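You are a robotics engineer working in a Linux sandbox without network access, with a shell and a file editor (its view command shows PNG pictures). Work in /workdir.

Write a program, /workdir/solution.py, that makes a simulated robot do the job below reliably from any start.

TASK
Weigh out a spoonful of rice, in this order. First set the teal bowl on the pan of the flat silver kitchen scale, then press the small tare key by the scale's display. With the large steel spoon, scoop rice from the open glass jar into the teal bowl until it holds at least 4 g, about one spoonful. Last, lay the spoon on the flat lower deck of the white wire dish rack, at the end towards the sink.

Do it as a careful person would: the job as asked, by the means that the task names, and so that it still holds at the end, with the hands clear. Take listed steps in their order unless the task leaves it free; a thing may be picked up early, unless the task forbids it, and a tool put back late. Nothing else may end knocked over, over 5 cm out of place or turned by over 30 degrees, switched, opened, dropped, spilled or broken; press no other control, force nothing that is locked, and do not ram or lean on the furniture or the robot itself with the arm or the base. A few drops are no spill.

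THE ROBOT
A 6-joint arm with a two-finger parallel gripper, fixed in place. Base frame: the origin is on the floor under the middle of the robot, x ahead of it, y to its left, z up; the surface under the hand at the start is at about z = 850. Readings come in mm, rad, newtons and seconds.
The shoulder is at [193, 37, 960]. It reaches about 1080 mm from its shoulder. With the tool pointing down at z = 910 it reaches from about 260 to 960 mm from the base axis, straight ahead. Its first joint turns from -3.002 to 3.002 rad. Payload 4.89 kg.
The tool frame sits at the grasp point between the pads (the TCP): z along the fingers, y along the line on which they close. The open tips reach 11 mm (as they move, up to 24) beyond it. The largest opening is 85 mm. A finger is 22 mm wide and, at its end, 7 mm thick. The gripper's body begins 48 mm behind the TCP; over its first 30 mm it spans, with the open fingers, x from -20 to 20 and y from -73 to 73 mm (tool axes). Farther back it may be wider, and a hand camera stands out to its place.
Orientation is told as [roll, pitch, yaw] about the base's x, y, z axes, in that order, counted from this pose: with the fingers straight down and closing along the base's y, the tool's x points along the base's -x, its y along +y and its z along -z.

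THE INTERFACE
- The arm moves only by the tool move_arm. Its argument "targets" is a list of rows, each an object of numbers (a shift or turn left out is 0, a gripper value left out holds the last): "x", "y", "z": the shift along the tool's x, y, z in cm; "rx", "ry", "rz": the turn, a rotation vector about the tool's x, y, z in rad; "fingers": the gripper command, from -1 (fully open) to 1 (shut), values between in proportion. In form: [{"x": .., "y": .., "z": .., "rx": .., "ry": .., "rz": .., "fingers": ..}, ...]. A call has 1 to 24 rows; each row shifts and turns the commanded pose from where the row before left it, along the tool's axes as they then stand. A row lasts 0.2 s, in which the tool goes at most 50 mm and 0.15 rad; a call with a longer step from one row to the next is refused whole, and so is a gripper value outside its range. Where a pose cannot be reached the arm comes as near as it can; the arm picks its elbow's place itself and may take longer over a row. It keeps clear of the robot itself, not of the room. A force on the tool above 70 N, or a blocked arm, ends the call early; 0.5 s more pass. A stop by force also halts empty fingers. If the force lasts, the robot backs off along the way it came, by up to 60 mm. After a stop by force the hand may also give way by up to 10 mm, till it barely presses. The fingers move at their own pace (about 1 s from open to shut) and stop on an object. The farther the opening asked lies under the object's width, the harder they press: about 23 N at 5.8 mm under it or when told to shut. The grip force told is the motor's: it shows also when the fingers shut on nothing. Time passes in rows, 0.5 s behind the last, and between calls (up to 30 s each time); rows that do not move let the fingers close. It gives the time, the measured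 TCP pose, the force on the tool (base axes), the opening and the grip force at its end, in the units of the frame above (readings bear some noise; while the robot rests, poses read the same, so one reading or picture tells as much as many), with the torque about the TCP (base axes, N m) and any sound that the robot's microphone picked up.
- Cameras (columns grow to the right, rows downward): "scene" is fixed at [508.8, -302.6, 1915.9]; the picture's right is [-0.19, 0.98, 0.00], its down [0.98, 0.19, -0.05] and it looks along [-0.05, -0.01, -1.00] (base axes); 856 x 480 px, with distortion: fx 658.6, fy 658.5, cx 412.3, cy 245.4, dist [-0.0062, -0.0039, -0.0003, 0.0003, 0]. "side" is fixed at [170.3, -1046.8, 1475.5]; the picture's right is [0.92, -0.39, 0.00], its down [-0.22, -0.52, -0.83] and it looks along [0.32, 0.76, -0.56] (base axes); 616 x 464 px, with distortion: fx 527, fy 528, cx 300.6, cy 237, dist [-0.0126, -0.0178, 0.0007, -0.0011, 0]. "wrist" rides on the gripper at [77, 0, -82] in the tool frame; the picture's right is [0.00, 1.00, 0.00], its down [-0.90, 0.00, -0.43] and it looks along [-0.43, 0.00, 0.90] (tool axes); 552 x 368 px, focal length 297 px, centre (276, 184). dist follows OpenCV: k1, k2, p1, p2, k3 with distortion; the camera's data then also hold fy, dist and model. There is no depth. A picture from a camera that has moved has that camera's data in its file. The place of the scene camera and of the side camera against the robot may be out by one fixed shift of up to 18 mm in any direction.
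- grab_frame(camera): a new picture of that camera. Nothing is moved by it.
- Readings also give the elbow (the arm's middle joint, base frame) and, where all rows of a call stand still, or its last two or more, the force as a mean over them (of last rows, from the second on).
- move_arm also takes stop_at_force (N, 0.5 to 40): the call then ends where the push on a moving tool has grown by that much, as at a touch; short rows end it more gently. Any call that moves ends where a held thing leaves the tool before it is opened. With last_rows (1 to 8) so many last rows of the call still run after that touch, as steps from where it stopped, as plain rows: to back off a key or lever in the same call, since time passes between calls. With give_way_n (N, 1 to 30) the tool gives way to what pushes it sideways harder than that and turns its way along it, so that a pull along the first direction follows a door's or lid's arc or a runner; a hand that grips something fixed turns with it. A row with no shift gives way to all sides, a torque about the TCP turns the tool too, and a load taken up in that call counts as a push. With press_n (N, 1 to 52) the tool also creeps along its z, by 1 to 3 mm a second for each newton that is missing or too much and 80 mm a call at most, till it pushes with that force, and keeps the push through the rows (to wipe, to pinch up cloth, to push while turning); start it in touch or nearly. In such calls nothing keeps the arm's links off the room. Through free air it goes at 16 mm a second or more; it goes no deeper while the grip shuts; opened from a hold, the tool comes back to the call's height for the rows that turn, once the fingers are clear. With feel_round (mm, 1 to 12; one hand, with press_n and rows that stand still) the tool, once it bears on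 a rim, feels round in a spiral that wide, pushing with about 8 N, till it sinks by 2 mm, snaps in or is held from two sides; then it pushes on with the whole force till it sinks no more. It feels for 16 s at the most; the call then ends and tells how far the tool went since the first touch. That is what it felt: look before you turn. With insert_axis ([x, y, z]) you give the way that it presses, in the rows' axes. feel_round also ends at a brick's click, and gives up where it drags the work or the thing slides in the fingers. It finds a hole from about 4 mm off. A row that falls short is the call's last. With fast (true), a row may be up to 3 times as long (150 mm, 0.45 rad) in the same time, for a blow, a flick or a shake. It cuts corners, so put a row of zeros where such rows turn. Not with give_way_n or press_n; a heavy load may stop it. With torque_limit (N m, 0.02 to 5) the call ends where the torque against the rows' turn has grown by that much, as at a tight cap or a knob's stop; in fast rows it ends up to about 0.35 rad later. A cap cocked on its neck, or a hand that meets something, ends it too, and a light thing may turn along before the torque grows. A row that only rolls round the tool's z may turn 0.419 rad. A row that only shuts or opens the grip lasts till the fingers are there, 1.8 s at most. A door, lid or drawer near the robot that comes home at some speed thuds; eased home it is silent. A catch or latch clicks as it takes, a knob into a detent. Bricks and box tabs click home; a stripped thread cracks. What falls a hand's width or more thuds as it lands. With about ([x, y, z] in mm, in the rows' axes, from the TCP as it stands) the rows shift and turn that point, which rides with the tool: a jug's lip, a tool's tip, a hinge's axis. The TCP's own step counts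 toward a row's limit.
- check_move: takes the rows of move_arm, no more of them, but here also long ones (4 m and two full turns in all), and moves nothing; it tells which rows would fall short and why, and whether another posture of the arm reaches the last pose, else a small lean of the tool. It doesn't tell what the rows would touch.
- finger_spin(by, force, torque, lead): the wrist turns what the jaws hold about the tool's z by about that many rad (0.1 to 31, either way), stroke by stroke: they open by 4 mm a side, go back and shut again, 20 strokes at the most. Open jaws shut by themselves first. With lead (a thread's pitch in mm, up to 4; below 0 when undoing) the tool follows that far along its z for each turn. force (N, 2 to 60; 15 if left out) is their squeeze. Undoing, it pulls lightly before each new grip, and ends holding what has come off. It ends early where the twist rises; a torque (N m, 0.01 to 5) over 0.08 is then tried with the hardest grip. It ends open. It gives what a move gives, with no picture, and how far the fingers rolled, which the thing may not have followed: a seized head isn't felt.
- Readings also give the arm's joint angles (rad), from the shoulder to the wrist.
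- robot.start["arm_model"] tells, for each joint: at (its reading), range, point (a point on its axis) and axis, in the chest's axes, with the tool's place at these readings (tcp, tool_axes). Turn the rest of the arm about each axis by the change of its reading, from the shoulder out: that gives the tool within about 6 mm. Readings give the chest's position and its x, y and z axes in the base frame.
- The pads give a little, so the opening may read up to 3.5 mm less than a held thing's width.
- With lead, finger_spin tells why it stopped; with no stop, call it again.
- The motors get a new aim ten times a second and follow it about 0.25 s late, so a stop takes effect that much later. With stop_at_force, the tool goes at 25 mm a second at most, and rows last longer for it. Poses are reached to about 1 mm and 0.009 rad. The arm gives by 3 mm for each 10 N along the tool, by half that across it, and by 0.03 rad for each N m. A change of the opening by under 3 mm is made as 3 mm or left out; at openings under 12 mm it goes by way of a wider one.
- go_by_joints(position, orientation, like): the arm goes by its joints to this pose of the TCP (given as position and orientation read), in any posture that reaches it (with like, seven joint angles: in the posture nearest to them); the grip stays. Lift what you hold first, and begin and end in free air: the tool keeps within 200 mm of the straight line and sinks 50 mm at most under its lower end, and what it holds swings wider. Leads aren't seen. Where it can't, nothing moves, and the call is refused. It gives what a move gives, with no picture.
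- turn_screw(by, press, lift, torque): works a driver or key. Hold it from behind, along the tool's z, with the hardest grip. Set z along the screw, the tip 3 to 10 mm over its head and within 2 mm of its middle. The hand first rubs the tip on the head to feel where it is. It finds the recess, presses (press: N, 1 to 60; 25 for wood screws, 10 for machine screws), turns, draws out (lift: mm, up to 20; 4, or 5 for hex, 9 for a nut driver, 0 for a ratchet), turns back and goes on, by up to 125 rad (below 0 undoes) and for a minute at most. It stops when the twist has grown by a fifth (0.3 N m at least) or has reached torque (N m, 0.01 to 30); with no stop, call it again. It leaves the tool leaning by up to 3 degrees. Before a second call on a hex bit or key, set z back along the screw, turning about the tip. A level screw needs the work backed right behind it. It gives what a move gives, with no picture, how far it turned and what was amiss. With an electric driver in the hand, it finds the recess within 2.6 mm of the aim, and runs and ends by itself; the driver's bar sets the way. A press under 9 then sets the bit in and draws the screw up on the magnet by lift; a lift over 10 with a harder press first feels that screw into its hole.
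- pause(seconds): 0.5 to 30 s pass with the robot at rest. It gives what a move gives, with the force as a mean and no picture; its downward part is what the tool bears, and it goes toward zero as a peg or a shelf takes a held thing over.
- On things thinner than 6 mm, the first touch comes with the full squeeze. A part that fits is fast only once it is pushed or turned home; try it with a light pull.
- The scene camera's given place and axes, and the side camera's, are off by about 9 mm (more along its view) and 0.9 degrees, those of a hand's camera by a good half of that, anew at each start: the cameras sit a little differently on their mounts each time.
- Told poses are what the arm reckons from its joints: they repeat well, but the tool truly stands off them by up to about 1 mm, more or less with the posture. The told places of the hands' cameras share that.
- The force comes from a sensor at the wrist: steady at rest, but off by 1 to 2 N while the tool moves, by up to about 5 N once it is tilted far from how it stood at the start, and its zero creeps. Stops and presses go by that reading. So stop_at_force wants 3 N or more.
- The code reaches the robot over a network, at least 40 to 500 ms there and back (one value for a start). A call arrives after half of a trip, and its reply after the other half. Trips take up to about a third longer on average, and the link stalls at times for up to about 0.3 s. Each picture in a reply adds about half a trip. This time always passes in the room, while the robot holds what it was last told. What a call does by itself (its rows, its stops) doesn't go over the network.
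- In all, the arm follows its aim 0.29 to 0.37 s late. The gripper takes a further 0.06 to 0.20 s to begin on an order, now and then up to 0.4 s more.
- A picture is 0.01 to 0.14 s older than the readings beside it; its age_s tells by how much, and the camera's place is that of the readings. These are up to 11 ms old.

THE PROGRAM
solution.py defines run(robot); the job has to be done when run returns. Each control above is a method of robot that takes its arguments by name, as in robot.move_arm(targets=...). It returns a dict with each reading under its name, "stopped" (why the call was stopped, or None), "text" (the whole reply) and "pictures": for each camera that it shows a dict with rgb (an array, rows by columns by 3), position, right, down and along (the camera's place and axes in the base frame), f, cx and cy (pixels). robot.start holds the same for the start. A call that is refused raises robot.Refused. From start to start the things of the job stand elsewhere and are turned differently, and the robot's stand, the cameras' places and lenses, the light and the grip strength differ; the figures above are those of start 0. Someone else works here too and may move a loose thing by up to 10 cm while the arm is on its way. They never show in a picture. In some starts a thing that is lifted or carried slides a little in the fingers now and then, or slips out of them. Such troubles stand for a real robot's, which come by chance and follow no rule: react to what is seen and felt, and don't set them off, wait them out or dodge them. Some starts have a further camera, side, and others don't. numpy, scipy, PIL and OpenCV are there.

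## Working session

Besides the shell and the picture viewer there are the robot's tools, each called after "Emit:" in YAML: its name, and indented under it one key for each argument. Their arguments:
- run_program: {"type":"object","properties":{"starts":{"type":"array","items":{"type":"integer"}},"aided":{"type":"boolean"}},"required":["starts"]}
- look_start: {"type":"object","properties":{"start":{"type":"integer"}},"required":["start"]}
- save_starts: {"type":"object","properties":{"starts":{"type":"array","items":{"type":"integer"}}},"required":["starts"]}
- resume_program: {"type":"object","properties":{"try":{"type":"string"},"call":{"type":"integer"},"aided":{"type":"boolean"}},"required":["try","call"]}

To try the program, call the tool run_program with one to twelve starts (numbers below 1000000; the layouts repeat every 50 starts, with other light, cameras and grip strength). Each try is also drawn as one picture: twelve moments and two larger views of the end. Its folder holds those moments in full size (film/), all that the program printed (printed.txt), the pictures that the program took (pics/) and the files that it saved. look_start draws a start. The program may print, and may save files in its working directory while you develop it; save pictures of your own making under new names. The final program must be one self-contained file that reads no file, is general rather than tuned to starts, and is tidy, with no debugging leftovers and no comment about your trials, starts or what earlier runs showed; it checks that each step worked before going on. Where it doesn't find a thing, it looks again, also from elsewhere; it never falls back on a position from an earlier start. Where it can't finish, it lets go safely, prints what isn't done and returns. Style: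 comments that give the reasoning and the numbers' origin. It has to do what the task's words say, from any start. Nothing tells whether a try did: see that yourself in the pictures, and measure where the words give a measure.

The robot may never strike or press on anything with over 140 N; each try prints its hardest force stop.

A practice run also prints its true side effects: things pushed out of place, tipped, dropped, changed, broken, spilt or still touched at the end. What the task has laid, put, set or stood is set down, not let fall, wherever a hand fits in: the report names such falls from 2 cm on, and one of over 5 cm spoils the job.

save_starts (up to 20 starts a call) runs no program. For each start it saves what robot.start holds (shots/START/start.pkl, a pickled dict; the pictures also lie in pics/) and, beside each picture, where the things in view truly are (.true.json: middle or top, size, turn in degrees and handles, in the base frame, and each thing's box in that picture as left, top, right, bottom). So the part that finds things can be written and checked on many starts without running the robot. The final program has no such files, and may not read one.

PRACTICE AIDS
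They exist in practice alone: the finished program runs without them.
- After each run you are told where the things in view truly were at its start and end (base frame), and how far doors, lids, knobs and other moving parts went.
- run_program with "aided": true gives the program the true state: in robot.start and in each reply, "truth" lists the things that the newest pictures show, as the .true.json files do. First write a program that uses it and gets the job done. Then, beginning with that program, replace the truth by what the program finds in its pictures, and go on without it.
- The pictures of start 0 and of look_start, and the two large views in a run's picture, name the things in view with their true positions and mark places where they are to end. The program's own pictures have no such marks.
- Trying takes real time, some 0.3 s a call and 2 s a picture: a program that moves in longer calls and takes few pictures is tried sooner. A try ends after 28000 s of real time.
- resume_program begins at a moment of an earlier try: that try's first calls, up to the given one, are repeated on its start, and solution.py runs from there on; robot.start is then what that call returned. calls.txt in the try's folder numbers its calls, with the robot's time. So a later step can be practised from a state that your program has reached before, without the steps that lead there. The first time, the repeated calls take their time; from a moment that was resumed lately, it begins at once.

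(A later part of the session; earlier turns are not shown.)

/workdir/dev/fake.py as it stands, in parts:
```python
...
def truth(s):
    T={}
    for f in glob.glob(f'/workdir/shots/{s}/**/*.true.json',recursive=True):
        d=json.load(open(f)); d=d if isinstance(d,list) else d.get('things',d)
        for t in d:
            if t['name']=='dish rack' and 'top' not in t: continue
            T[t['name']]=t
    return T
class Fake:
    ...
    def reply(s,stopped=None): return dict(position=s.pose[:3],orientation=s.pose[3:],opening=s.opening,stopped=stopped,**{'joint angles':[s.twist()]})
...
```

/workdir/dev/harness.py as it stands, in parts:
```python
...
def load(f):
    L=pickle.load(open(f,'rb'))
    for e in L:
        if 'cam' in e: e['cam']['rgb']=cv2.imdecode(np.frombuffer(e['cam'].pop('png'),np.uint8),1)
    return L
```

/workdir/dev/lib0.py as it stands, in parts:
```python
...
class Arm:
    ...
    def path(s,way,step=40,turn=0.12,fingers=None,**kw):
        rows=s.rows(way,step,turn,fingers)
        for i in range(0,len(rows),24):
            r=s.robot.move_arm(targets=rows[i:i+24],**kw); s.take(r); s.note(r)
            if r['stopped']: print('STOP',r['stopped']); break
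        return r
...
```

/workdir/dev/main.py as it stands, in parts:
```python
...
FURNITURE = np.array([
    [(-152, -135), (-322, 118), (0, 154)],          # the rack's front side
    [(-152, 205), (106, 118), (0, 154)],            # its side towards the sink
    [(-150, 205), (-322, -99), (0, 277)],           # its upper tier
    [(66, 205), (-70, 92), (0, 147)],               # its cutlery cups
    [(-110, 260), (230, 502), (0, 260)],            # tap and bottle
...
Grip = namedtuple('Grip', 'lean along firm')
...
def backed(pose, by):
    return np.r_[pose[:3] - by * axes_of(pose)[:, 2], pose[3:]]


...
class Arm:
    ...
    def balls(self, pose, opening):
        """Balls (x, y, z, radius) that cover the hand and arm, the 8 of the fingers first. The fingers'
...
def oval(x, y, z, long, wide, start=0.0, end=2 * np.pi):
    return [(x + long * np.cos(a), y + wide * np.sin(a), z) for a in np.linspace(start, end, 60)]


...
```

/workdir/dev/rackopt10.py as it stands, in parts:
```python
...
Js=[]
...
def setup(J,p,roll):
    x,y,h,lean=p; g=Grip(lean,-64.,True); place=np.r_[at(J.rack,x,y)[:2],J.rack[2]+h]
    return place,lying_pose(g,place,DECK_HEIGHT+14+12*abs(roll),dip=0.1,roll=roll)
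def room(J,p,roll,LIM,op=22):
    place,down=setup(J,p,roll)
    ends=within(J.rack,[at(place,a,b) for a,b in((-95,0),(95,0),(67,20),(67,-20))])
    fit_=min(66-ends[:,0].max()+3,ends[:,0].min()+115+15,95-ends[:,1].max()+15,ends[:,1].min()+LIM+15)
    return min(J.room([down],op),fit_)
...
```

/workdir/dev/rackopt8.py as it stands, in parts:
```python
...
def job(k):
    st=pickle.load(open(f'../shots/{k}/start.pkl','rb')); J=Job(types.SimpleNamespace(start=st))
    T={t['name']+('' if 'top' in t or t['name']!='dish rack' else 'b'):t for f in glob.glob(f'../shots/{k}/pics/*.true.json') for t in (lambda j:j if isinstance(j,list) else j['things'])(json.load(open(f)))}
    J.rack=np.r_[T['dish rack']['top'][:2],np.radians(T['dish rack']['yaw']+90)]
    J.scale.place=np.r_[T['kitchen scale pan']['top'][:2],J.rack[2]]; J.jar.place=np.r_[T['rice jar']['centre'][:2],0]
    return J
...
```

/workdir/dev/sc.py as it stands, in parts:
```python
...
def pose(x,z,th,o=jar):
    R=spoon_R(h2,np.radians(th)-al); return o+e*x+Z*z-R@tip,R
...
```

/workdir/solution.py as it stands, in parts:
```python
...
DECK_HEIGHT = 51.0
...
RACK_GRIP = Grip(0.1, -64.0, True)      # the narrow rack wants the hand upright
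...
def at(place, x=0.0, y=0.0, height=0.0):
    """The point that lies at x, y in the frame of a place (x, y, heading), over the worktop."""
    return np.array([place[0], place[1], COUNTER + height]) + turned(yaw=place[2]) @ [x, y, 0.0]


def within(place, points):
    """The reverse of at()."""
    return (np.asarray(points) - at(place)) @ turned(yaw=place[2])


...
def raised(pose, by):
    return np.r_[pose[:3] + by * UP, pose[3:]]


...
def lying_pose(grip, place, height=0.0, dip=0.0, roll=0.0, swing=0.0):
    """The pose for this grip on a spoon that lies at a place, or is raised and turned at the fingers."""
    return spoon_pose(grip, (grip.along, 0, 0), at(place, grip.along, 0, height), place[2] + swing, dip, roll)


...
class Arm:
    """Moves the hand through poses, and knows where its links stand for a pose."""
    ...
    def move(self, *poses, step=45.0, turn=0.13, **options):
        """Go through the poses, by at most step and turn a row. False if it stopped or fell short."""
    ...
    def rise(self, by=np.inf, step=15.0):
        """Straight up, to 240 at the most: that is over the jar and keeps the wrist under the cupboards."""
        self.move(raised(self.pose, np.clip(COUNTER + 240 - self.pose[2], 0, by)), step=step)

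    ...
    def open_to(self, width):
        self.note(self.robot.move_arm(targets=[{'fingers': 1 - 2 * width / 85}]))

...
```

```bash
cd /workdir/dev; cat > t1.py <<'E'
from rackopt10 import *
J=job(30); print(within(J.rack,J.arm.shoulder).round(),J.rack)
S=np.array([20,20,.2])
for roll in (0,0.1,0.2):
    r=min((minimize(lambda q:-room(J,np.r_[q*S,0.1],roll,95),p/S,method='Nelder-Mead',options=dict(maxfev=300,initial_simplex=p/S+.5*np.eye(4,3))) for p in ([-10,-0,-.77],[-20,0,-.6],[-10,0,-1.1])),key=lambda r:r.fun)
    print(roll,-r.fun,(r.x*S).round(2))
E
python3 t1.py; for d in 040 041 042 043 044 045 046 047; do echo $d; cat ../runs/${d}_start30/printed.txt | cut -c1-400; tail -n 9 ../runs/${d}_start30/solution.py | head -8| cut -c1-220; done
```

```text
[-805.   47.  110.] [ 596.         -603.           -0.78539816]
0 12.7842344205811 [-22.37  -2.83  -0.6 ]
0.1 13.510046662414226 [-15.88 -33.78  -0.72]
0.2 14.732450688780077 [-9.17  4.28 -0.84]
040
NOTE 2 survey/move out of reach, approached as far as the arm can  would meet the robot's body; short by 8.0 mm and 0.087 rad)
The scale shows 0 g.
The scale shows 0 g.
The scale shows 2 g.
The scale shows 3 g.
The scale shows 5 g.
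Done.
calls 224 pics 62 t 434.8 real 1977
import sys; sys.path.insert(0,'/workdir/dev')
import main,harness
def run(robot): harness.go(robot,main.run)
041
start [-39.  55.  84.] [  3. -10.  55.] -62 0 [0.4, -0.7, -1.1] 23.6
rise [-39.  55.  99.] [  3. -10.  55.] -62 0 [0.2, -0.8, -0.8] 23.6
rise [-39.  55. 114.] [  3. -10.  55.] -62 0 [-0.4, -0.4, -1.0] 23.6
rise [-39.  56. 129.] [  3. -10.  55.] -62 0 [-0.2, -0.3, -1.0] 23.6
rise [-39.  56. 144.] [  3. -10.  55.] -62 0 [-0.1, -1.0, -0.7] 23.6
calls 11 pics 5 t None real 17
def go(robot):
    st=pickle.load(open('/workdir/shots/30/start.pkl','rb'))
    robot.start=dict(robot.start,arm_model=st['arm_model']); robot.start.setdefault('chest position',st['chest position'])
    arm=Arm(robot); rack=np.array([596,-603,np.radians(-45)])
    def say(w):
        robot.grab_frame(camera='wrist'); s=robot.truth['spoon']; print(w,within(rack,arm.pose[:3]).round(),within(rack,s['centre']).round(),round(s['yaw']+45),s['tilt'],arm.reply['wrist_force'],arm.opening)
    say('start'); robot.grab_frame(camera='side')
    for k in range(4): arm.rise(15); say('rise')
042
start [-39.  55.  84.] [-4.  1. 66.] -63 24 [0.3, -0.1, 1.7] 12.1
open [-39.  55.  84.] [  4. -12.  55.] -65 0 [-0.5, -0.8, -0.6] 23.6
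calls 5 pics 2 t None real 11
def go(robot):
    st=pickle.load(open('/workdir/shots/30/start.pkl','rb'))
    robot.start=dict(robot.start,arm_model=st['arm_model']); robot.start.setdefault('chest position',st['chest position'])
    arm=Arm(robot); rack=np.array([596,-603,np.radians(-45)])
    def say(w):
        robot.grab_frame(camera='wrist'); s=robot.truth['spoon']; print(w,within(rack,arm.pose[:3]).round(),within(rack,s['centre']).round(),round(s['yaw']+45),s['tilt'],arm.reply['wrist_force'],arm.opening)
    say('start'); robot.grab_frame(camera='side')
    arm.open_to(24); say('open')
043
start [-38.5  55.4  84.1] [-4.2  1.4 66. ] -63 24 [0.6, 0.0, 1.6] [-0.25, 0.1, 0.09] 12.1
up [-38.5  55.2  85. ] [-4.2  1.4 67. ] -63 24 [-0.3, -0.7, -0.3] [0.03, -0.02, 0.06] 12.1
up [-38.5  55.4  86.3] [-4.2  1.4 68. ] -63 24 [-0.1, -0.5, -1.1] [0.12, -0.01, 0.05] 12.1
up [-38.5  55.6  88.2] [-4.2  1.4 70. ] -63 24 [0.0, -0.7, -1.3] [0.13, -0.01, 0.05] 12.1
up [-38.6  55.6  89.5] [-4.2  1.4 71. ] -63 24 [-0.2, -0.5, -1.0] [0.11, -0.02, 0.04] 12.1
open [-38.6  55.6  89.6] [-9.2  9.2 55. ] -68 0 [-0.2, -0.6, -0.5] [0.08, -0.01, 0.04] 23.6
calls 18 pics 6 t None real 55
    st=pickle.load(open('/workdir/shots/30/start.pkl','rb'))
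    robot.start=dict(robot.start,arm_model=st['arm_model']); robot.start.setdefault('chest position',st['chest position'])
    arm=Arm(robot); rack=np.array([596,-603,np.radians(-45)])
    def say(w):
        r=robot.pause(seconds=0.5); robot.grab_frame(camera='wrist'); s=robot.truth['spoon']; print(w,within(rack,arm.pose[:3]).round(1),within(rack,s['centre']).round(1),round(s['yaw']+45),s['tilt'],r['wrist_force'],r['
    say('start')
    for k in range(4): arm.move(raised(arm.pose,1.5)); say('up')
    arm.open_to(24); say('open')
044
NOTE 2 go/survey/move out of reach, approached as far as the arm can  would meet the robot's body; short by 8.0 mm and 0.087 rad)
STOP 46 go/hold_spoon/lay_on_edge/slide_spoon/move stopped in row 9: the held thing left the tool; the commanded pose is now the measured one
The spoon slipped out with the hand 29 mm high.
STOP 91 go/hold_spoon/lay_on_edge/slide_spoon/move stopped in row 4: the held thing left the tool; the commanded pose is now the measured one
The spoon slipped out with the hand 30 mm high.
STOP 103 go/hold_spoon/lay_on_edge/slide_spoon/move stopped in row 12: the held thing left the tool; the commanded pose is now the measured one
The spoon slipped out with the hand 29 mm high.
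STOP 233 go/hold_spoon/take_spoon/move stopped in row 3: the held thing left the tool; the commanded pose is now the measured one
STOP 392 go/hold_spoon/lift_spoon/<genexpr>/travel/move stopped in row 7: the held thing left the tool; the commanded pose is now the measured one
The spoon slipped out with the hand 189 mm high.
STOP 474 go/hold_spoon/lay_on_edge/slide_spoon/move stopped in row 7: the held thing left the tool; the commanded pose is now the measured one
The spoon slipped out with the hand 29 mm high.
STOP 500 go/hold_spoon/lift_spoon/<genexpr>/travel/move stopped in row 5: the held thing left the tool; the commanded pose is now the measured one
The spoon slipped out with the hand 45 mm high.
STOP 525 go/hold_spoon/lift_spoon/<genexpr>/travel/move stopped in row 5: the held thing left the tool; the commanded pose is now the measured one
The spoon slipped out with the hand 45 mm high.
STOP 656 go/hold_spoon/take_spoon/move stopped in row 3: the held thing left the tool; the commanded pose is now the measured one
STOP 727 go/hold_spoon/lay_on_edge/slide_spoon/move stopped in row 11: the held thing left the tool; the commanded pose is now the measured one
The spoon slipped out with the hand 29 mm high.
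STOP 739 go/hold_spoon/lay_on_edge/slide_spoon/move stopped in row 12: the held thing left the tool; the commanded pose is now the measured one
The spoon slipped out with the hand 29 mm high.
STOP 911 go/hold_spoon/lay_on_edge/slide_spoon/move stopped in row 12: the held thing left the tool; the commanded pose is now the measured one
The spoon slipped out with the hand 29 mm high.
STOP 938 go/hold_spoon/lift_spoon/<genexpr>/travel/move stopped in row 7: the held thing left the tool; the commanded pose is now the measured one
The spoon slipped out with the hand 189 mm high.
STOP 1018 go/hold_spoon/lay_on_edge/slide_spoon/move stopped in row 6: the held thing left the tool; the commanded pose is now the measured one
The spoon slipped out with the hand 29 mm high.
STOP 1030 go/hold_spoon/lay_on_edge/slide_spoon/move stopped in row 7: the held thing left the tool; the commanded pose is now the measured one
The spoon slipped out with the hand 29 mm high.
STOP 1078 go/hold_spoon/lay_on_edge/slide_spoon/move stopped in row 7: the held thing left the tool; the commanded pose is now the measured one
The spoon slipped out with the hand 29 mm high.
STOP 1268 go/hold_spoon/lay_on_edge/slide_spoon/move stopped in row 9: the held thing left the tool; the commanded pose is now the measured one
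The spoon slipped out with the hand 29 mm high.
STOP 1330 go/hold_spoon/lift_spoon/<genexpr>/travel/move stopped in row 5: the held thing left the tool; the commanded pose is now the measured one
The spoon slipped out with the hand 45 mm high.
STOP 1341 go/hold_spoon/lay_on_edge/slide_spoon/move stopped in row 13: the held thing left the tool; the commanded pose is now the measured one
The spoon slipped out with the hand 29 mm high.
STOP 1370 go/travel/move stopped in row 8: the held thing left the tool; the commanded pose is now the measured one
The spoon slipped out with the hand 63 mm high.
calls 1371 pics 317 t 2136.2 real 6254
        v=k%3
        down=lying_pose(RACK_GRIP,place,20-1.5*(v>0),dip=0.13,roll=0.42)
        if not J.travel(raised(down,30),step=30): continue
        arm.move(down,step=5,stop_at_force=15)
        if v: arm.move(raised(arm.pose,2.5))
        if not J.holding(): arm.rise(60); continue
        a=st(); arm.open_to(24 if v<2 else 16); b=st(); J.held=None; J.spoon.place=place; arm.open_to(24); arm.rise(60); c=st(); arm.rise(100)
        out.append((v,a,b,c)); pickle.dump(out,open('kick.pkl','wb'))
045
up 2.6 85.6 [-4.2  1.4 67. ] -63 24 -1.0 | open 85.7 [-7.8  6.4 55. ] -67 0 -0.6 | rise 145.8 [-7.8  6.4 55. ] -67 0 -0.7 | calls 4 pics 0 t 311.4 real 16
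    st=pickle.load(open('/workdir/shots/30/start.pkl','rb'))
    robot.start=dict(robot.start,arm_model=st['arm_model']); robot.start.setdefault('chest position',st['chest position'])
    arm=Arm(robot); rack=np.array([596,-603,np.radians(-45)])
    def say(w):
        s=robot.truth['spoon']; print(w,within(rack,arm.pose[:3])[2].round(1),within(rack,s['centre']).round(1),round(s['yaw']+45),s['tilt'],arm.reply['wrist_force'][2],end=' | ')
    up=2+os.urandom(1)[0]/255
    arm.move(raised(arm.pose,up)); say('up %.1f'%up)
    arm.open_to(24); say('open'); arm.rise(60); say('rise')
046
up 2.1 85.4 [-4.2  1.4 67. ] -63 24 -0.7 | open 85.5 [30.4 16.3 62. ] -64 30 -0.7 | rise 145.0 [40.3 21.9 66. ] -64 103 -0.5 | calls 4 pics 0 t 311.4 real 18
    st=pickle.load(open('/workdir/shots/30/start.pkl','rb'))
    robot.start=dict(robot.start,arm_model=st['arm_model']); robot.start.setdefault('chest position',st['chest position'])
    arm=Arm(robot); rack=np.array([596,-603,np.radians(-45)])
    def say(w):
        s=robot.truth['spoon']; print(w,within(rack,arm.pose[:3])[2].round(1),within(rack,s['centre']).round(1),round(s['yaw']+45),s['tilt'],arm.reply['wrist_force'][2],end=' | ')
    up=2+os.urandom(1)[0]/255
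    arm.move(raised(arm.pose,up)); say('up %.1f'%up)
    arm.open_to(24); say('open'); arm.rise(60); say('rise')
047
up 3.0 85.9 [-4.2  1.4 67. ] -63 24 -1.1 | open 86.0 [-6.4  4.9 55. ] -67 0 -0.6 | rise 146.1 [-6.4  4.9 55. ] -67 0 -0.7 | calls 4 pics 0 t 311.4 real 15
    st=pickle.load(open('/workdir/shots/30/start.pkl','rb'))
    robot.start=dict(robot.start,arm_model=st['arm_model']); robot.start.setdefault('chest position',st['chest position'])
    arm=Arm(robot); rack=np.array([596,-603,np.radians(-45)])
    def say(w):
        s=robot.truth['spoon']; print(w,within(rack,arm.pose[:3])[2].round(1),within(rack,s['centre']).round(1),round(s['yaw']+45),s['tilt'],arm.reply['wrist_force'][2],end=' | ')
    up=2+os.urandom(1)[0]/255
    arm.move(raised(arm.pose,up)); say('up %.1f'%up)
    arm.open_to(24); say('open'); arm.rise(60); say('rise')
```

```bash
cd /workdir/dev; cat > exp_flat.py <<'E'
import sys; sys.path.insert(0,'/workdir/dev')
import harness,pickle,os
from main_038 import *
def go(robot):
    st=pickle.load(open('/workdir/shots/30/start.pkl','rb'))
    robot.start=dict(robot.start,arm_model=st['arm_model']); robot.start.setdefault('chest position',st['chest position'])
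    arm=Arm(robot); rack=np.array([596,-603,np.radians(-45)])
    def say(w):
        s=robot.truth['spoon']; print(w,within(rack,arm.pose[:3])[2].round(1),within(rack,s['centre']).round(1),round(s['yaw']+45),s['tilt'],arm.reply['wrist_force'][2],end=' | ')
    u=np.array(list(os.urandom(3)))/255-.5
    place=np.r_[at(rack,-22+3*u[0],-3+3*u[1])[:2],rack[2]-0.6]
    down=lying_pose(RACK_GRIP,place,DECK_HEIGHT+13.5+u[2],dip=0.1,roll=0.0)
    arm.move(raised(arm.pose,50),raised(down,50),raised(down,15),step=15,turn=0.08)
    print(arm.move(down,step=5,stop_at_force=15),end=' '); say('down')
    arm.open_to(22); say('open'); arm.rise(60); say('rise')
def run(robot): harness.go(robot,go)
E
cp exp_flat.py ../solution.py
```

```text
(no output)
```

Emit:
resume_program:
  try: "038_start30"
  call: 154
  aided: true

```text
start 30: the program ran to its end; ended at 316 s after 4 calls; force stops 0; side effects: none; picture: runs/048_start30/film.png
truly, at the start (base frame, mm): bowl middle [592.0, -88.0, 880.0], turned 85.0 degrees; kitchen scale pan top [212.0, -571.0, 868.0], turned -135.0 degrees; kitchen scale tare button middle [99.0, -536.0, 869.0], slid to -0.0 (shut 0.0, open 2.0); spoon middle [396.0, -246.0, 853.0], turned -135.0 degrees; rice jar middle [360.0, -437.0, 924.0], turned 58.0 degrees; dish rack top [596.0, -603.0, 901.0], turned -135.0 degrees; kitchen scale middle [199.0, -558.0, 859.0], turned -135.0 degrees; hob power key middle [99.0, -667.0, 856.0], slid to -0.0 (shut 0.0, open 2.0); back ring key middle [60.0, -706.0, 856.0], slid to -0.0 (shut 0.0, open 2.0); front ring key middle [21.0, -745.0, 856.0], slid to -0.0 (shut 0.0, open 2.0)
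truly, at the end (base frame, mm): bowl middle [214.0, -567.0, 898.0], turned 85.0 degrees; kitchen scale pan top [212.0, -571.0, 868.0], turned -135.0 degrees; kitchen scale tare button middle [99.0, -536.0, 869.0], slid to -0.0 (shut 0.0, open 2.0); spoon middle [579.0, -588.0, 905.0], turned -79.0 degrees; rice jar middle [360.0, -437.0, 924.0], turned 58.0 degrees; dish rack top [596.0, -603.0, 901.0], turned -135.0 degrees; lid middle [496.0, -416.0, 858.0], turned 135.0 degrees; dish rack middle [547.0, -695.0, 988.0], turned -135.0 degrees; cutlery cup middle [686.0, -675.0, 948.0], turned -135.0 degrees; drip tray middle [547.0, -695.0, 869.0], turned -135.0 degrees; tap spout middle [897.0, -359.0, 902.0], turned to 0.0 degrees (shut -28.0, open 28.0); kitchen scale middle [199.0, -558.0, 859.0], turned -135.0 degrees; washing-up liquid middle [984.0, -467.0, 963.0], turned -135.0 degrees; kitchen tap middle [955.0, -359.0, 943.0], turned to -0.0 degrees (shut 0.0, open 28.0)
truly, parts that move: kitchen scale tare button slides from 0 (shut) to 2 (open) mm: -0 at the start, -0 to -0 on the way, -0 at the end; hob power key slides from 0 (shut) to 2 (open) mm: -0 at the start, -0 to -0 on the way, -0 at the end; back ring key slides from 0 (shut) to 2 (open) mm: -0 at the start, -0 to -0 on the way, -0 at the end; front ring key slides from 0 (shut) to 2 (open) mm: -0 at the start, -0 to -0 on the way, -0 at the end; tap spout turns from -28 (shut) to 28 (open) degrees: 0 at the start, 0 to 0 on the way, 0 at the end; kitchen tap turns from 0 (shut) to 28 (open) degrees: -0 at the start, -0 to -0 on the way, -0 at the end
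True down 80.7 [-21.9  -2.1  62. ] -34 5 -0.2 | open 80.7 [-22.6  -1.4  55. ] -34 0 0.0 | rise 141.2 [-22.6  -1.4  55. ] -34 0 -0.1 | calls 5 pics 0 t 315.7 real 24
```

Emit:
resume_program:
  try: "038_start30"
  call: 154
  aided: true

```text
start 30: the program ran to its end; ended at 316 s after 4 calls; force stops 0; side effects: none; picture: runs/049_start30/film.png
truly, at the start (base frame, mm): bowl middle [592.0, -88.0, 880.0], turned 85.0 degrees; kitchen scale pan top [212.0, -571.0, 868.0], turned -135.0 degrees; kitchen scale tare button middle [99.0, -536.0, 869.0], slid to -0.0 (shut 0.0, open 2.0); spoon middle [396.0, -246.0, 853.0], turned -135.0 degrees; rice jar middle [360.0, -437.0, 924.0], turned 58.0 degrees; dish rack top [596.0, -603.0, 901.0], turned -135.0 degrees; kitchen scale middle [199.0, -558.0, 859.0], turned -135.0 degrees; hob power key middle [99.0, -667.0, 856.0], slid to -0.0 (shut 0.0, open 2.0); back ring key middle [60.0, -706.0, 856.0], slid to -0.0 (shut 0.0, open 2.0); front ring key middle [21.0, -745.0, 856.0], slid to -0.0 (shut 0.0, open 2.0)
truly, at the end (base frame, mm): bowl middle [214.0, -567.0, 898.0], turned 85.0 degrees; kitchen scale pan top [212.0, -571.0, 868.0], turned -135.0 degrees; kitchen scale tare button middle [99.0, -536.0, 869.0], slid to -0.0 (shut 0.0, open 2.0); spoon middle [579.0, -589.0, 905.0], turned -79.0 degrees; rice jar middle [360.0, -437.0, 924.0], turned 58.0 degrees; dish rack top [596.0, -603.0, 901.0], turned -135.0 degrees; lid middle [496.0, -416.0, 858.0], turned 135.0 degrees; dish rack middle [547.0, -695.0, 988.0], turned -135.0 degrees; cutlery cup middle [686.0, -675.0, 948.0], turned -135.0 degrees; drip tray middle [547.0, -695.0, 869.0], turned -135.0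 degrees; tap spout middle [897.0, -359.0, 902.0], turned to 0.0 degrees (shut -28.0, open 28.0); kitchen scale middle [199.0, -558.0, 859.0], turned -135.0 degrees; washing-up liquid middle [984.0, -467.0, 963.0], turned -135.0 degrees; kitchen tap middle [955.0, -359.0, 943.0], turned to -0.0 degrees (shut 0.0, open 28.0)
truly, parts that move: kitchen scale tare button slides from 0 (shut) to 2 (open) mm: -0 at the start, -0 to -0 on the way, -0 at the end; hob power key slides from 0 (shut) to 2 (open) mm: -0 at the start, -0 to -0 on the way, -0 at the end; back ring key slides from 0 (shut) to 2 (open) mm: -0 at the start, -0 to -0 on the way, -0 at the end; front ring key slides from 0 (shut) to 2 (open) mm: -0 at the start, -0 to -0 on the way, -0 at the end; tap spout turns from -28 (shut) to 28 (open) degrees: 0 at the start, 0 to 0 on the way, 0 at the end; kitchen tap turns from 0 (shut) to 28 (open) degrees: -0 at the start, -0 to -0 on the way, -0 at the end
True down 81.3 [-21.2  -2.8  63. ] -34 5 -0.6 | open 81.3 [-21.9  -2.1  55. ] -34 0 -0.3 | rise 141.4 [-21.9  -2.1  55. ] -34 0 -0.4 | calls 5 pics 0 t 315.5 real 22
```

Emit:
resume_program:
  try: "038_start30"
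  call: 154
  aided: true

```text
start 30: the program ran to its end; ended at 316 s after 4 calls; force stops 0; side effects: none; picture: runs/050_start30/film.png
truly, at the start (base frame, mm): bowl middle [592.0, -88.0, 880.0], turned 85.0 degrees; kitchen scale pan top [212.0, -571.0, 868.0], turned -135.0 degrees; kitchen scale tare button middle [99.0, -536.0, 869.0], slid to -0.0 (shut 0.0, open 2.0); spoon middle [396.0, -246.0, 853.0], turned -135.0 degrees; rice jar middle [360.0, -437.0, 924.0], turned 58.0 degrees; dish rack top [596.0, -603.0, 901.0], turned -135.0 degrees; kitchen scale middle [199.0, -558.0, 859.0], turned -135.0 degrees; hob power key middle [99.0, -667.0, 856.0], slid to -0.0 (shut 0.0, open 2.0); back ring key middle [60.0, -706.0, 856.0], slid to -0.0 (shut 0.0, open 2.0); front ring key middle [21.0, -745.0, 856.0], slid to -0.0 (shut 0.0, open 2.0)
truly, at the end (base frame, mm): bowl middle [214.0, -567.0, 898.0], turned 85.0 degrees; kitchen scale pan top [212.0, -571.0, 868.0], turned -135.0 degrees; kitchen scale tare button middle [99.0, -536.0, 869.0], slid to -0.0 (shut 0.0, open 2.0); spoon middle [578.0, -589.0, 905.0], turned -79.0 degrees; rice jar middle [360.0, -437.0, 924.0], turned 58.0 degrees; dish rack top [596.0, -603.0, 901.0], turned -135.0 degrees; lid middle [496.0, -416.0, 858.0], turned 135.0 degrees; dish rack middle [547.0, -695.0, 988.0], turned -135.0 degrees; cutlery cup middle [686.0, -675.0, 948.0], turned -135.0 degrees; drip tray middle [547.0, -695.0, 869.0], turned -135.0 degrees; tap spout middle [897.0, -359.0, 902.0], turned to 0.0 degrees (shut -28.0, open 28.0); kitchen scale middle [199.0, -558.0, 859.0], turned -135.0 degrees; washing-up liquid middle [984.0, -467.0, 963.0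], turned -135.0 degrees; kitchen tap middle [955.0, -359.0, 943.0], turned to -0.0 degrees (shut 0.0, open 28.0)
truly, parts that move: kitchen scale tare button slides from 0 (shut) to 2 (open) mm: -0 at the start, -0 to -0 on the way, -0 at the end; hob power key slides from 0 (shut) to 2 (open) mm: -0 at the start, -0 to -0 on the way, -0 at the end; back ring key slides from 0 (shut) to 2 (open) mm: -0 at the start, -0 to -0 on the way, -0 at the end; front ring key slides from 0 (shut) to 2 (open) mm: -0 at the start, -0 to -0 on the way, -0 at the end; tap spout turns from -28 (shut) to 28 (open) degrees: 0 at the start, 0 to 0 on the way, 0 at the end; kitchen tap turns from 0 (shut) to 28 (open) degrees: -0 at the start, -0 to -0 on the way, -0 at the end
True down 80.8 [-22.6  -2.8  62. ] -34 5 -0.5 | open 80.8 [-22.6  -2.8  55. ] -34 0 0.1 | rise 140.7 [-22.6  -2.8  55. ] -34 0 -0.1 | calls 5 pics 0 t 315.7 real 22
```

Emit:
resume_program:
  try: "038_start30"
  call: 154
  aided: true

```text
start 30: the program ran to its end; ended at 316 s after 4 calls; force stops 0; side effects: none; picture: runs/051_start30/film.png
truly, at the start (base frame, mm): bowl middle [592.0, -88.0, 880.0], turned 85.0 degrees; kitchen scale pan top [212.0, -571.0, 868.0], turned -135.0 degrees; kitchen scale tare button middle [99.0, -536.0, 869.0], slid to -0.0 (shut 0.0, open 2.0); spoon middle [396.0, -246.0, 853.0], turned -135.0 degrees; rice jar middle [360.0, -437.0, 924.0], turned 58.0 degrees; dish rack top [596.0, -603.0, 901.0], turned -135.0 degrees; kitchen scale middle [199.0, -558.0, 859.0], turned -135.0 degrees; hob power key middle [99.0, -667.0, 856.0], slid to -0.0 (shut 0.0, open 2.0); back ring key middle [60.0, -706.0, 856.0], slid to -0.0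 (shut 0.0, open 2.0); front ring key middle [21.0, -745.0, 856.0], slid to -0.0 (shut 0.0, open 2.0)
truly, at the end (base frame, mm): bowl middle [214.0, -567.0, 898.0], turned 85.0 degrees; kitchen scale pan top [212.0, -571.0, 868.0], turned -135.0 degrees; kitchen scale tare button middle [99.0, -536.0, 869.0], slid to -0.0 (shut 0.0, open 2.0); spoon middle [580.0, -589.0, 905.0], turned -79.0 degrees; rice jar middle [360.0, -437.0, 924.0], turned 58.0 degrees; dish rack top [596.0, -603.0, 901.0], turned -135.0 degrees; lid middle [496.0, -416.0, 858.0], turned 135.0 degrees; dish rack middle [547.0, -695.0, 988.0], turned -135.0 degrees; cutlery cup middle [686.0, -675.0, 948.0], turned -135.0 degrees; drip tray middle [547.0, -695.0, 869.0], turned -135.0 degrees; tap spout middle [897.0, -359.0, 902.0], turned to 0.0 degrees (shut -28.0, open 28.0); kitchen scale middle [199.0, -558.0, 859.0], turned -135.0 degrees; washing-up liquid middle [984.0, -467.0, 963.0], turned -135.0 degrees; kitchen tap middle [955.0, -359.0, 943.0], turned to -0.0 degrees (shut 0.0, open 28.0)
truly, parts that move: kitchen scale tare button slides from 0 (shut) to 2 (open) mm: -0 at the start, -0 to -0 on the way, -0 at the end; hob power key slides from 0 (shut) to 2 (open) mm: -0 at the start, -0 to -0 on the way, -0 at the end; back ring key slides from 0 (shut) to 2 (open) mm: -0 at the start, -0 to -0 on the way, -0 at the end; front ring key slides from 0 (shut) to 2 (open) mm: -0 at the start, -0 to -0 on the way, -0 at the end; tap spout turns from -28 (shut) to 28 (open) degrees: 0 at the start, 0 to 0 on the way, 0 at the end; kitchen tap turns from 0 (shut) to 28 (open) degrees: -0 at the start, -0 to -0 on the way, -0 at the end
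True down 80.7 [-21.2  -1.4  62. ] -34 5 -0.3 | open 81.0 [-21.2  -1.4  55. ] -34 0 0.3 | rise 140.6 [-21.2  -1.4  55. ] -34 0 -0.1 | calls 5 pics 0 t 315.7 real 26
```

Emit:
resume_program:
  try: "038_start30"
  call: 154
  aided: true

```text
start 30: the program ran to its end; ended at 316 s after 4 calls; force stops 0; side effects: none; picture: runs/052_start30/film.png
truly, at the start (base frame, mm): bowl middle [592.0, -88.0, 880.0], turned 85.0 degrees; kitchen scale pan top [212.0, -571.0, 868.0], turned -135.0 degrees; kitchen scale tare button middle [99.0, -536.0, 869.0], slid to -0.0 (shut 0.0, open 2.0); spoon middle [396.0, -246.0, 853.0], turned -135.0 degrees; rice jar middle [360.0, -437.0, 924.0], turned 58.0 degrees; dish rack top [596.0, -603.0, 901.0], turned -135.0 degrees; kitchen scale middle [199.0, -558.0, 859.0], turned -135.0 degrees; hob power key middle [99.0, -667.0, 856.0], slid to -0.0 (shut 0.0, open 2.0); back ring key middle [60.0, -706.0, 856.0], slid to -0.0 (shut 0.0, open 2.0); front ring key middle [21.0, -745.0, 856.0], slid to -0.0 (shut 0.0, open 2.0)
truly, at the end (base frame, mm): bowl middle [214.0, -567.0, 898.0], turned 85.0 degrees; kitchen scale pan top [212.0, -571.0, 868.0], turned -135.0 degrees; kitchen scale tare button middle [99.0, -536.0, 869.0], slid to -0.0 (shut 0.0, open 2.0); spoon middle [578.0, -588.0, 905.0], turned -79.0 degrees; rice jar middle [360.0, -437.0, 924.0], turned 58.0 degrees; dish rack top [596.0, -603.0, 901.0], turned -135.0 degrees; lid middle [496.0, -416.0, 858.0], turned 135.0 degrees; dish rack middle [547.0, -695.0, 988.0], turned -135.0 degrees; cutlery cup middle [686.0, -675.0, 948.0], turned -135.0 degrees; drip tray middle [547.0, -695.0, 869.0], turned -135.0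 degrees; tap spout middle [897.0, -359.0, 902.0], turned to 0.0 degrees (shut -28.0, open 28.0); kitchen scale middle [199.0, -558.0, 859.0], turned -135.0 degrees; washing-up liquid middle [984.0, -467.0, 963.0], turned -135.0 degrees; kitchen tap middle [955.0, -359.0, 943.0], turned to -0.0 degrees (shut 0.0, open 28.0)
truly, parts that move: kitchen scale tare button slides from 0 (shut) to 2 (open) mm: -0 at the start, -0 to -0 on the way, -0 at the end; hob power key slides from 0 (shut) to 2 (open) mm: -0 at the start, -0 to -0 on the way, -0 at the end; back ring key slides from 0 (shut) to 2 (open) mm: -0 at the start, -0 to -0 on the way, -0 at the end; front ring key slides from 0 (shut) to 2 (open) mm: -0 at the start, -0 to -0 on the way, -0 at the end; tap spout turns from -28 (shut) to 28 (open) degrees: 0 at the start, 0 to 0 on the way, 0 at the end; kitchen tap turns from 0 (shut) to 28 (open) degrees: -0 at the start, -0 to -0 on the way, -0 at the end
True down 81.2 [-22.6  -2.8  62. ] -34 5 -0.9 | open 81.3 [-23.3  -2.1  55. ] -34 0 -0.1 | rise 141.3 [-23.3  -2.1  55. ] -34 0 -0.2 | calls 5 pics 0 t 315.7 real 21
```

Emit:
resume_program:
  try: "038_start30"
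  call: 154
  aided: true

```text
start 30: the program ran to its end; ended at 316 s after 4 calls; force stops 0; side effects: none; picture: runs/053_start30/film.png
truly, at the start (base frame, mm): bowl middle [592.0, -88.0, 880.0], turned 85.0 degrees; kitchen scale pan top [212.0, -571.0, 868.0], turned -135.0 degrees; kitchen scale tare button middle [99.0, -536.0, 869.0], slid to -0.0 (shut 0.0, open 2.0); spoon middle [396.0, -246.0, 853.0], turned -135.0 degrees; rice jar middle [360.0, -437.0, 924.0], turned 58.0 degrees; dish rack top [596.0, -603.0, 901.0], turned -135.0 degrees; kitchen scale middle [199.0, -558.0, 859.0], turned -135.0 degrees; hob power key middle [99.0, -667.0, 856.0], slid to -0.0 (shut 0.0, open 2.0); back ring key middle [60.0, -706.0, 856.0], slid to -0.0 (shut 0.0, open 2.0); front ring key middle [21.0, -745.0, 856.0], slid to -0.0 (shut 0.0, open 2.0)
truly, at the end (base frame, mm): bowl middle [214.0, -567.0, 898.0], turned 85.0 degrees; kitchen scale pan top [212.0, -571.0, 868.0], turned -135.0 degrees; kitchen scale tare button middle [99.0, -536.0, 869.0], slid to -0.0 (shut 0.0, open 2.0); spoon middle [577.0, -589.0, 905.0], turned -79.0 degrees; rice jar middle [360.0, -437.0, 924.0], turned 58.0 degrees; dish rack top [596.0, -603.0, 901.0], turned -135.0 degrees; lid middle [496.0, -416.0, 858.0], turned 135.0 degrees; dish rack middle [547.0, -695.0, 988.0], turned -135.0 degrees; cutlery cup middle [686.0, -675.0, 948.0], turned -135.0 degrees; drip tray middle [547.0, -695.0, 869.0], turned -135.0 degrees; tap spout middle [897.0, -359.0, 902.0], turned to 0.0 degrees (shut -28.0, open 28.0); kitchen scale middle [199.0, -558.0, 859.0], turned -135.0 degrees; washing-up liquid middle [984.0, -467.0, 963.0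], turned -135.0 degrees; kitchen tap middle [955.0, -359.0, 943.0], turned to -0.0 degrees (shut 0.0, open 28.0)
truly, parts that move: kitchen scale tare button slides from 0 (shut) to 2 (open) mm: -0 at the start, -0 to -0 on the way, -0 at the end; hob power key slides from 0 (shut) to 2 (open) mm: -0 at the start, -0 to -0 on the way, -0 at the end; back ring key slides from 0 (shut) to 2 (open) mm: -0 at the start, -0 to -0 on the way, -0 at the end; front ring key slides from 0 (shut) to 2 (open) mm: -0 at the start, -0 to -0 on the way, -0 at the end; tap spout turns from -28 (shut) to 28 (open) degrees: 0 at the start, 0 to 0 on the way, 0 at the end; kitchen tap turns from 0 (shut) to 28 (open) degrees: -0 at the start, -0 to -0 on the way, -0 at the end
True down 81.1 [-23.3  -3.5  62. ] -34 5 2.4 | open 80.1 [-23.3  -3.5  55. ] -34 0 -0.2 | rise 140.7 [-23.3  -3.5  55. ] -34 0 -0.1 | calls 5 pics 0 t 315.7 real 22
```

Emit:
resume_program:
  try: "038_start30"
  call: 154
  aided: true

```text
start 30: the program ran to its end; ended at 316 s after 4 calls; force stops 0; side effects: none; picture: runs/054_start30/film.png
truly, at the start (base frame, mm): bowl middle [592.0, -88.0, 880.0], turned 85.0 degrees; kitchen scale pan top [212.0, -571.0, 868.0], turned -135.0 degrees; kitchen scale tare button middle [99.0, -536.0, 869.0], slid to -0.0 (shut 0.0, open 2.0); spoon middle [396.0, -246.0, 853.0], turned -135.0 degrees; rice jar middle [360.0, -437.0, 924.0], turned 58.0 degrees; dish rack top [596.0, -603.0, 901.0], turned -135.0 degrees; kitchen scale middle [199.0, -558.0, 859.0], turned -135.0 degrees; hob power key middle [99.0, -667.0, 856.0], slid to -0.0 (shut 0.0, open 2.0); back ring key middle [60.0, -706.0, 856.0], slid to -0.0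 (shut 0.0, open 2.0); front ring key middle [21.0, -745.0, 856.0], slid to -0.0 (shut 0.0, open 2.0)
truly, at the end (base frame, mm): bowl middle [214.0, -567.0, 898.0], turned 85.0 degrees; kitchen scale pan top [212.0, -571.0, 868.0], turned -135.0 degrees; kitchen scale tare button middle [99.0, -536.0, 869.0], slid to -0.0 (shut 0.0, open 2.0); spoon middle [578.0, -588.0, 905.0], turned -79.0 degrees; rice jar middle [360.0, -437.0, 924.0], turned 58.0 degrees; dish rack top [596.0, -603.0, 901.0], turned -135.0 degrees; lid middle [496.0, -416.0, 858.0], turned 135.0 degrees; dish rack middle [547.0, -695.0, 988.0], turned -135.0 degrees; cutlery cup middle [686.0, -675.0, 948.0], turned -135.0 degrees; drip tray middle [547.0, -695.0, 869.0], turned -135.0 degrees; tap spout middle [897.0, -359.0, 902.0], turned to 0.0 degrees (shut -28.0, open 28.0); kitchen scale middle [199.0, -558.0, 859.0], turned -135.0 degrees; washing-up liquid middle [984.0, -467.0, 963.0], turned -135.0 degrees; kitchen tap middle [955.0, -359.0, 943.0], turned to -0.0 degrees (shut 0.0, open 28.0)
truly, parts that move: kitchen scale tare button slides from 0 (shut) to 2 (open) mm: -0 at the start, -0 to -0 on the way, -0 at the end; hob power key slides from 0 (shut) to 2 (open) mm: -0 at the start, -0 to -0 on the way, -0 at the end; back ring key slides from 0 (shut) to 2 (open) mm: -0 at the start, -0 to -0 on the way, -0 at the end; front ring key slides from 0 (shut) to 2 (open) mm: -0 at the start, -0 to -0 on the way, -0 at the end; tap spout turns from -28 (shut) to 28 (open) degrees: 0 at the start, 0 to 0 on the way, 0 at the end; kitchen tap turns from 0 (shut) to 28 (open) degrees: -0 at the start, -0 to -0 on the way, -0 at the end
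True down 81.1 [-23.3  -2.1  62. ] -34 5 2.4 | open 79.8 [-23.3  -2.1  55. ] -34 0 -0.2 | rise 140.0 [-23.3  -2.1  55. ] -34 0 -0.1 | calls 5 pics 0 t 315.7 real 23
```

Emit:
resume_program:
  try: "038_start30"
  call: 154
  aided: true

```text
start 30: the program ran to its end; ended at 316 s after 4 calls; force stops 0; side effects: none; picture: runs/055_start30/film.png
truly, at the start (base frame, mm): bowl middle [592.0, -88.0, 880.0], turned 85.0 degrees; kitchen scale pan top [212.0, -571.0, 868.0], turned -135.0 degrees; kitchen scale tare button middle [99.0, -536.0, 869.0], slid to -0.0 (shut 0.0, open 2.0); spoon middle [396.0, -246.0, 853.0], turned -135.0 degrees; rice jar middle [360.0, -437.0, 924.0], turned 58.0 degrees; dish rack top [596.0, -603.0, 901.0], turned -135.0 degrees; kitchen scale middle [199.0, -558.0, 859.0], turned -135.0 degrees; hob power key middle [99.0, -667.0, 856.0], slid to -0.0 (shut 0.0, open 2.0); back ring key middle [60.0, -706.0, 856.0], slid to -0.0 (shut 0.0, open 2.0); front ring key middle [21.0, -745.0, 856.0], slid to -0.0 (shut 0.0, open 2.0)
truly, at the end (base frame, mm): bowl middle [214.0, -567.0, 898.0], turned 85.0 degrees; kitchen scale pan top [212.0, -571.0, 868.0], turned -135.0 degrees; kitchen scale tare button middle [99.0, -536.0, 869.0], slid to -0.0 (shut 0.0, open 2.0); spoon middle [577.0, -589.0, 905.0], turned -79.0 degrees; rice jar middle [360.0, -437.0, 924.0], turned 58.0 degrees; dish rack top [596.0, -603.0, 901.0], turned -135.0 degrees; lid middle [496.0, -416.0, 858.0], turned 135.0 degrees; dish rack middle [547.0, -695.0, 988.0], turned -135.0 degrees; cutlery cup middle [686.0, -675.0, 948.0], turned -135.0 degrees; drip tray middle [547.0, -695.0, 869.0], turned -135.0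 degrees; tap spout middle [897.0, -359.0, 902.0], turned to 0.0 degrees (shut -28.0, open 28.0); kitchen scale middle [199.0, -558.0, 859.0], turned -135.0 degrees; washing-up liquid middle [984.0, -467.0, 963.0], turned -135.0 degrees; kitchen tap middle [955.0, -359.0, 943.0], turned to -0.0 degrees (shut 0.0, open 28.0)
truly, parts that move: kitchen scale tare button slides from 0 (shut) to 2 (open) mm: -0 at the start, -0 to -0 on the way, -0 at the end; hob power key slides from 0 (shut) to 2 (open) mm: -0 at the start, -0 to -0 on the way, -0 at the end; back ring key slides from 0 (shut) to 2 (open) mm: -0 at the start, -0 to -0 on the way, -0 at the end; front ring key slides from 0 (shut) to 2 (open) mm: -0 at the start, -0 to -0 on the way, -0 at the end; tap spout turns from -28 (shut) to 28 (open) degrees: 0 at the start, 0 to 0 on the way, 0 at the end; kitchen tap turns from 0 (shut) to 28 (open) degrees: -0 at the start, -0 to -0 on the way, -0 at the end
True down 80.8 [-23.3  -3.5  62. ] -34 5 0.1 | open 80.1 [-23.3  -3.5  55. ] -34 0 -0.3 | rise 140.7 [-23.3  -3.5  55. ] -34 0 -0.3 | calls 5 pics 0 t 315.5 real 20
```

```bash
cd /workdir/dev; cp main.py ../solution.py; cat > t1.py <<'E'
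from rackopt10 import *
def show(J,p,roll,op=22):
    place,down=setup(J,p,roll)
    for name,pose in (('0',down),('r40',raised(down,40)),('r80',raised(down,80)),('b40',backed(down,40)),('b80',backed(down,80))):
        b=J.arm.balls(pose,op); P=within(J.rack,b[:,:3])[:,None]
        d=np.linalg.norm(np.maximum(0,np.maximum(FURNITURE[...,0]-P,P-FURNITURE[...,1])),axis=2)-b[:,3:]
        print(name,[(int(d[:,k].min()),int(d[:,k].argmin()),P[d[:,k].argmin(),0].round().astype(int).tolist()) for k in (0,1,2,3,5)],len(b))
for J in Js[0],Js[-1]:
    print(within(J.rack,J.arm.shoulder).round())
    show(J,[-12.66,-13.55,-0.77,0.3],0)
show(Js[0],[-4.35,-25.25,-0.86,0.37],0.1)
print(sorted(within(J.rack,J.arm.shoulder)[:2].round().tolist()[::-1] for J in Js))
E
python3 t1.py
```

```text
[-839.  -45.  110.]
0 [(8, 39, [-117, 69, 165]), (8, 11, [-36, 78, 147]), (8, 54, [-199, -79, 303]), (74, 28, [-18, -8, 195]), (238, 27, [-99, 70, 340])] 69
r40 [(23, 14, [-98, 11, 174]), (21, 10, [-40, 71, 174]), (31, 55, [-198, -57, 343]), (90, 10, [-40, 71, 174]), (198, 27, [-99, 70, 380])] 69
r80 [(43, 12, [-82, 19, 188]), (42, 8, [-47, 55, 188]), (63, 55, [-198, -57, 383]), (101, 8, [-47, 55, 188]), (158, 27, [-99, 70, 420])] 69
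b40 [(18, 14, [-103, 17, 173]), (16, 10, [-46, 76, 173]), (36, 55, [-203, -52, 342]), (95, 10, [-46, 76, 173]), (199, 27, [-104, 75, 380])] 69
b80 [(33, 12, [-94, 30, 187]), (32, 8, [-59, 66, 187]), (70, 55, [-208, -48, 382]), (111, 8, [-59, 66, 187]), (160, 27, [-110, 81, 419])] 69
[-831.   53.  110.]
0 [(8, 39, [-117, 69, 165]), (8, 11, [-36, 78, 147]), (28, 55, [-214, -42, 301]), (74, 28, [-18, -8, 195]), (238, 27, [-99, 70, 340])] 69
r40 [(23, 14, [-98, 11, 174]), (21, 10, [-40, 71, 174]), (46, 55, [-214, -42, 341]), (90, 10, [-40, 71, 174]), (198, 27, [-99, 70, 380])] 69
r80 [(43, 12, [-82, 19, 188]), (42, 8, [-47, 55, 188]), (68, 28, [-18, -8, 275]), (101, 8, [-47, 55, 188]), (158, 27, [-99, 70, 420])] 69
b40 [(18, 14, [-103, 17, 173]), (16, 10, [-46, 76, 173]), (51, 55, [-219, -38, 341]), (95, 10, [-46, 76, 173]), (199, 27, [-104, 75, 380])] 69
b80 [(33, 12, [-94, 30, 187]), (32, 8, [-59, 66, 187]), (79, 28, [-30, 3, 273]), (111, 8, [-59, 66, 187]), (160, 27, [-110, 81, 419])] 69
0 [(11, 39, [-112, 66, 160]), (12, 36, [-91, 84, 163]), (11, 55, [-211, -63, 288]), (76, 11, [-29, 67, 152]), (243, 27, [-115, 63, 336])] 69
r40 [(22, 15, [-104, 3, 182]), (33, 10, [-32, 60, 178]), (27, 55, [-211, -63, 328]), (83, 9, [-35, 53, 164]), (203, 27, [-115, 63, 376])] 69
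r80 [(47, 13, [-85, 10, 198]), (51, 8, [-38, 46, 191]), (55, 55, [-211, -63, 368]), (91, 0, [-36, 33, 150]), (163, 27, [-115, 63, 416])] 69
b40 [(14, 15, [-114, 9, 180]), (27, 10, [-42, 66, 176]), (35, 55, [-220, -58, 327]), (92, 10, [-42, 66, 176]), (204, 27, [-125, 69, 374])] 69
b80 [(29, 12, [-95, 25, 183]), (40, 8, [-57, 57, 188]), (66, 55, [-229, -53, 365]), (110, 0, [-56, 44, 147]), (166, 27, [-135, 74, 412])] 69
[[-45.0, -839.0], [-39.0, -825.0], [-39.0, -815.0], [-33.0, -867.0], [-26.0, -839.0], [-24.0, -807.0], [-11.0, -873.0], [0.0, -832.0], [0.0, -816.0], [1.0, -823.0], [5.0, -791.0], [12.0, -873.0], [15.0, -864.0], [22.0, -793.0], [23.0, -791.0], [26.0, -881.0], [35.0, -856.0], [38.0, -860.0], [47.0, -805.0], [49.0, -788.0], [52.0, -862.0], [53.0, -831.0]]
```

```bash
cd /workdir/dev; cat > t1.py <<'E'
from rackopt10 import *
import copy
W=copy.deepcopy(Js[0]); W.arm.shoulder=at(W.rack,-840,-55,110)
W2=copy.deepcopy(Js[0]); W2.arm.shoulder=at(W.rack,-785,-55,110)
W3=copy.deepcopy(Js[0]); W3.arm.shoulder=at(W.rack,-885,-55,110)
def rm(J,p,dip,roll,op=20):
    x,y,h,lean=p; g=Grip(lean,-64.,True); place=np.r_[at(J.rack,x,y)[:2],J.rack[2]+h]
    down=lying_pose(g,place,DECK_HEIGHT+0.5+130*dip,dip=dip,roll=roll)
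    ends=within(J.rack,[at(place,*q[:2]) for q in oval(67.2,0,0,28.2,20.1)])
    return J.room([raised(down,z) for z in (0,20,40)],op),66-ends[:,0].max(),ends[:,1].min()+99
S=np.array([20,20,.2,.1])
for dip in (0.1,0.15,0.18,0.22):
  for roll in (0,0.05):
    r=min((minimize(lambda q:-min(min(np.add(rm(J,q*S,dip,roll),(0,3,3))) for J in (W2,W3)),p/S,method='Nelder-Mead',options=dict(maxfev=300,initial_simplex=p/S+.5*np.eye(5,4))) for p in ([-12,-14,-.77,.35],[-20,-10,-.7,.3])),key=lambda r:r.fun)
    print(dip,roll,'%.1f'%-r.fun,(r.x*S).round(2).tolist(),[np.round(rm(J,r.x*S,dip,roll)).tolist() for J in (W2,W3,Js[10])],flush=True)
E
python3 t1.py
```

```text
0.1 0 7.6 [-12.4, -15.07, -0.78, 0.32] [[8.0, 6.0, 12.0], [8.0, 6.0, 12.0], [8.0, 6.0, 12.0]]
0.1 0.05 8.6 [-9.4, -19.32, -0.82, 0.34] [[9.0, 6.0, 6.0], [9.0, 6.0, 6.0], [9.0, 6.0, 6.0]]
0.15 0 10.3 [-12.3, -17.65, -0.8, 0.38] [[10.0, 7.0, 8.0], [10.0, 7.0, 8.0], [10.0, 7.0, 8.0]]
0.15 0.05 10.3 [-10.26, -16.8, -0.84, 0.38] [[10.0, 7.0, 7.0], [10.0, 7.0, 7.0], [10.0, 7.0, 7.0]]
0.18 0 11.1 [-12.63, -17.55, -0.81, 0.4] [[11.0, 8.0, 8.0], [11.0, 8.0, 8.0], [11.0, 8.0, 8.0]]
0.18 0.05 11.1 [-10.28, -15.33, -0.85, 0.4] [[11.0, 8.0, 8.0], [11.0, 8.0, 8.0], [11.0, 8.0, 8.0]]
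0.22 0 12.3 [-14.43, -15.2, -0.8, 0.4] [[12.0, 9.0, 11.0], [12.0, 9.0, 11.0], [12.0, 9.0, 11.0]]
0.22 0.05 12.1 [-10.76, -13.79, -0.86, 0.42] [[12.0, 9.0, 9.0], [12.0, 9.0, 9.0], [12.0, 9.0, 9.0]]
```

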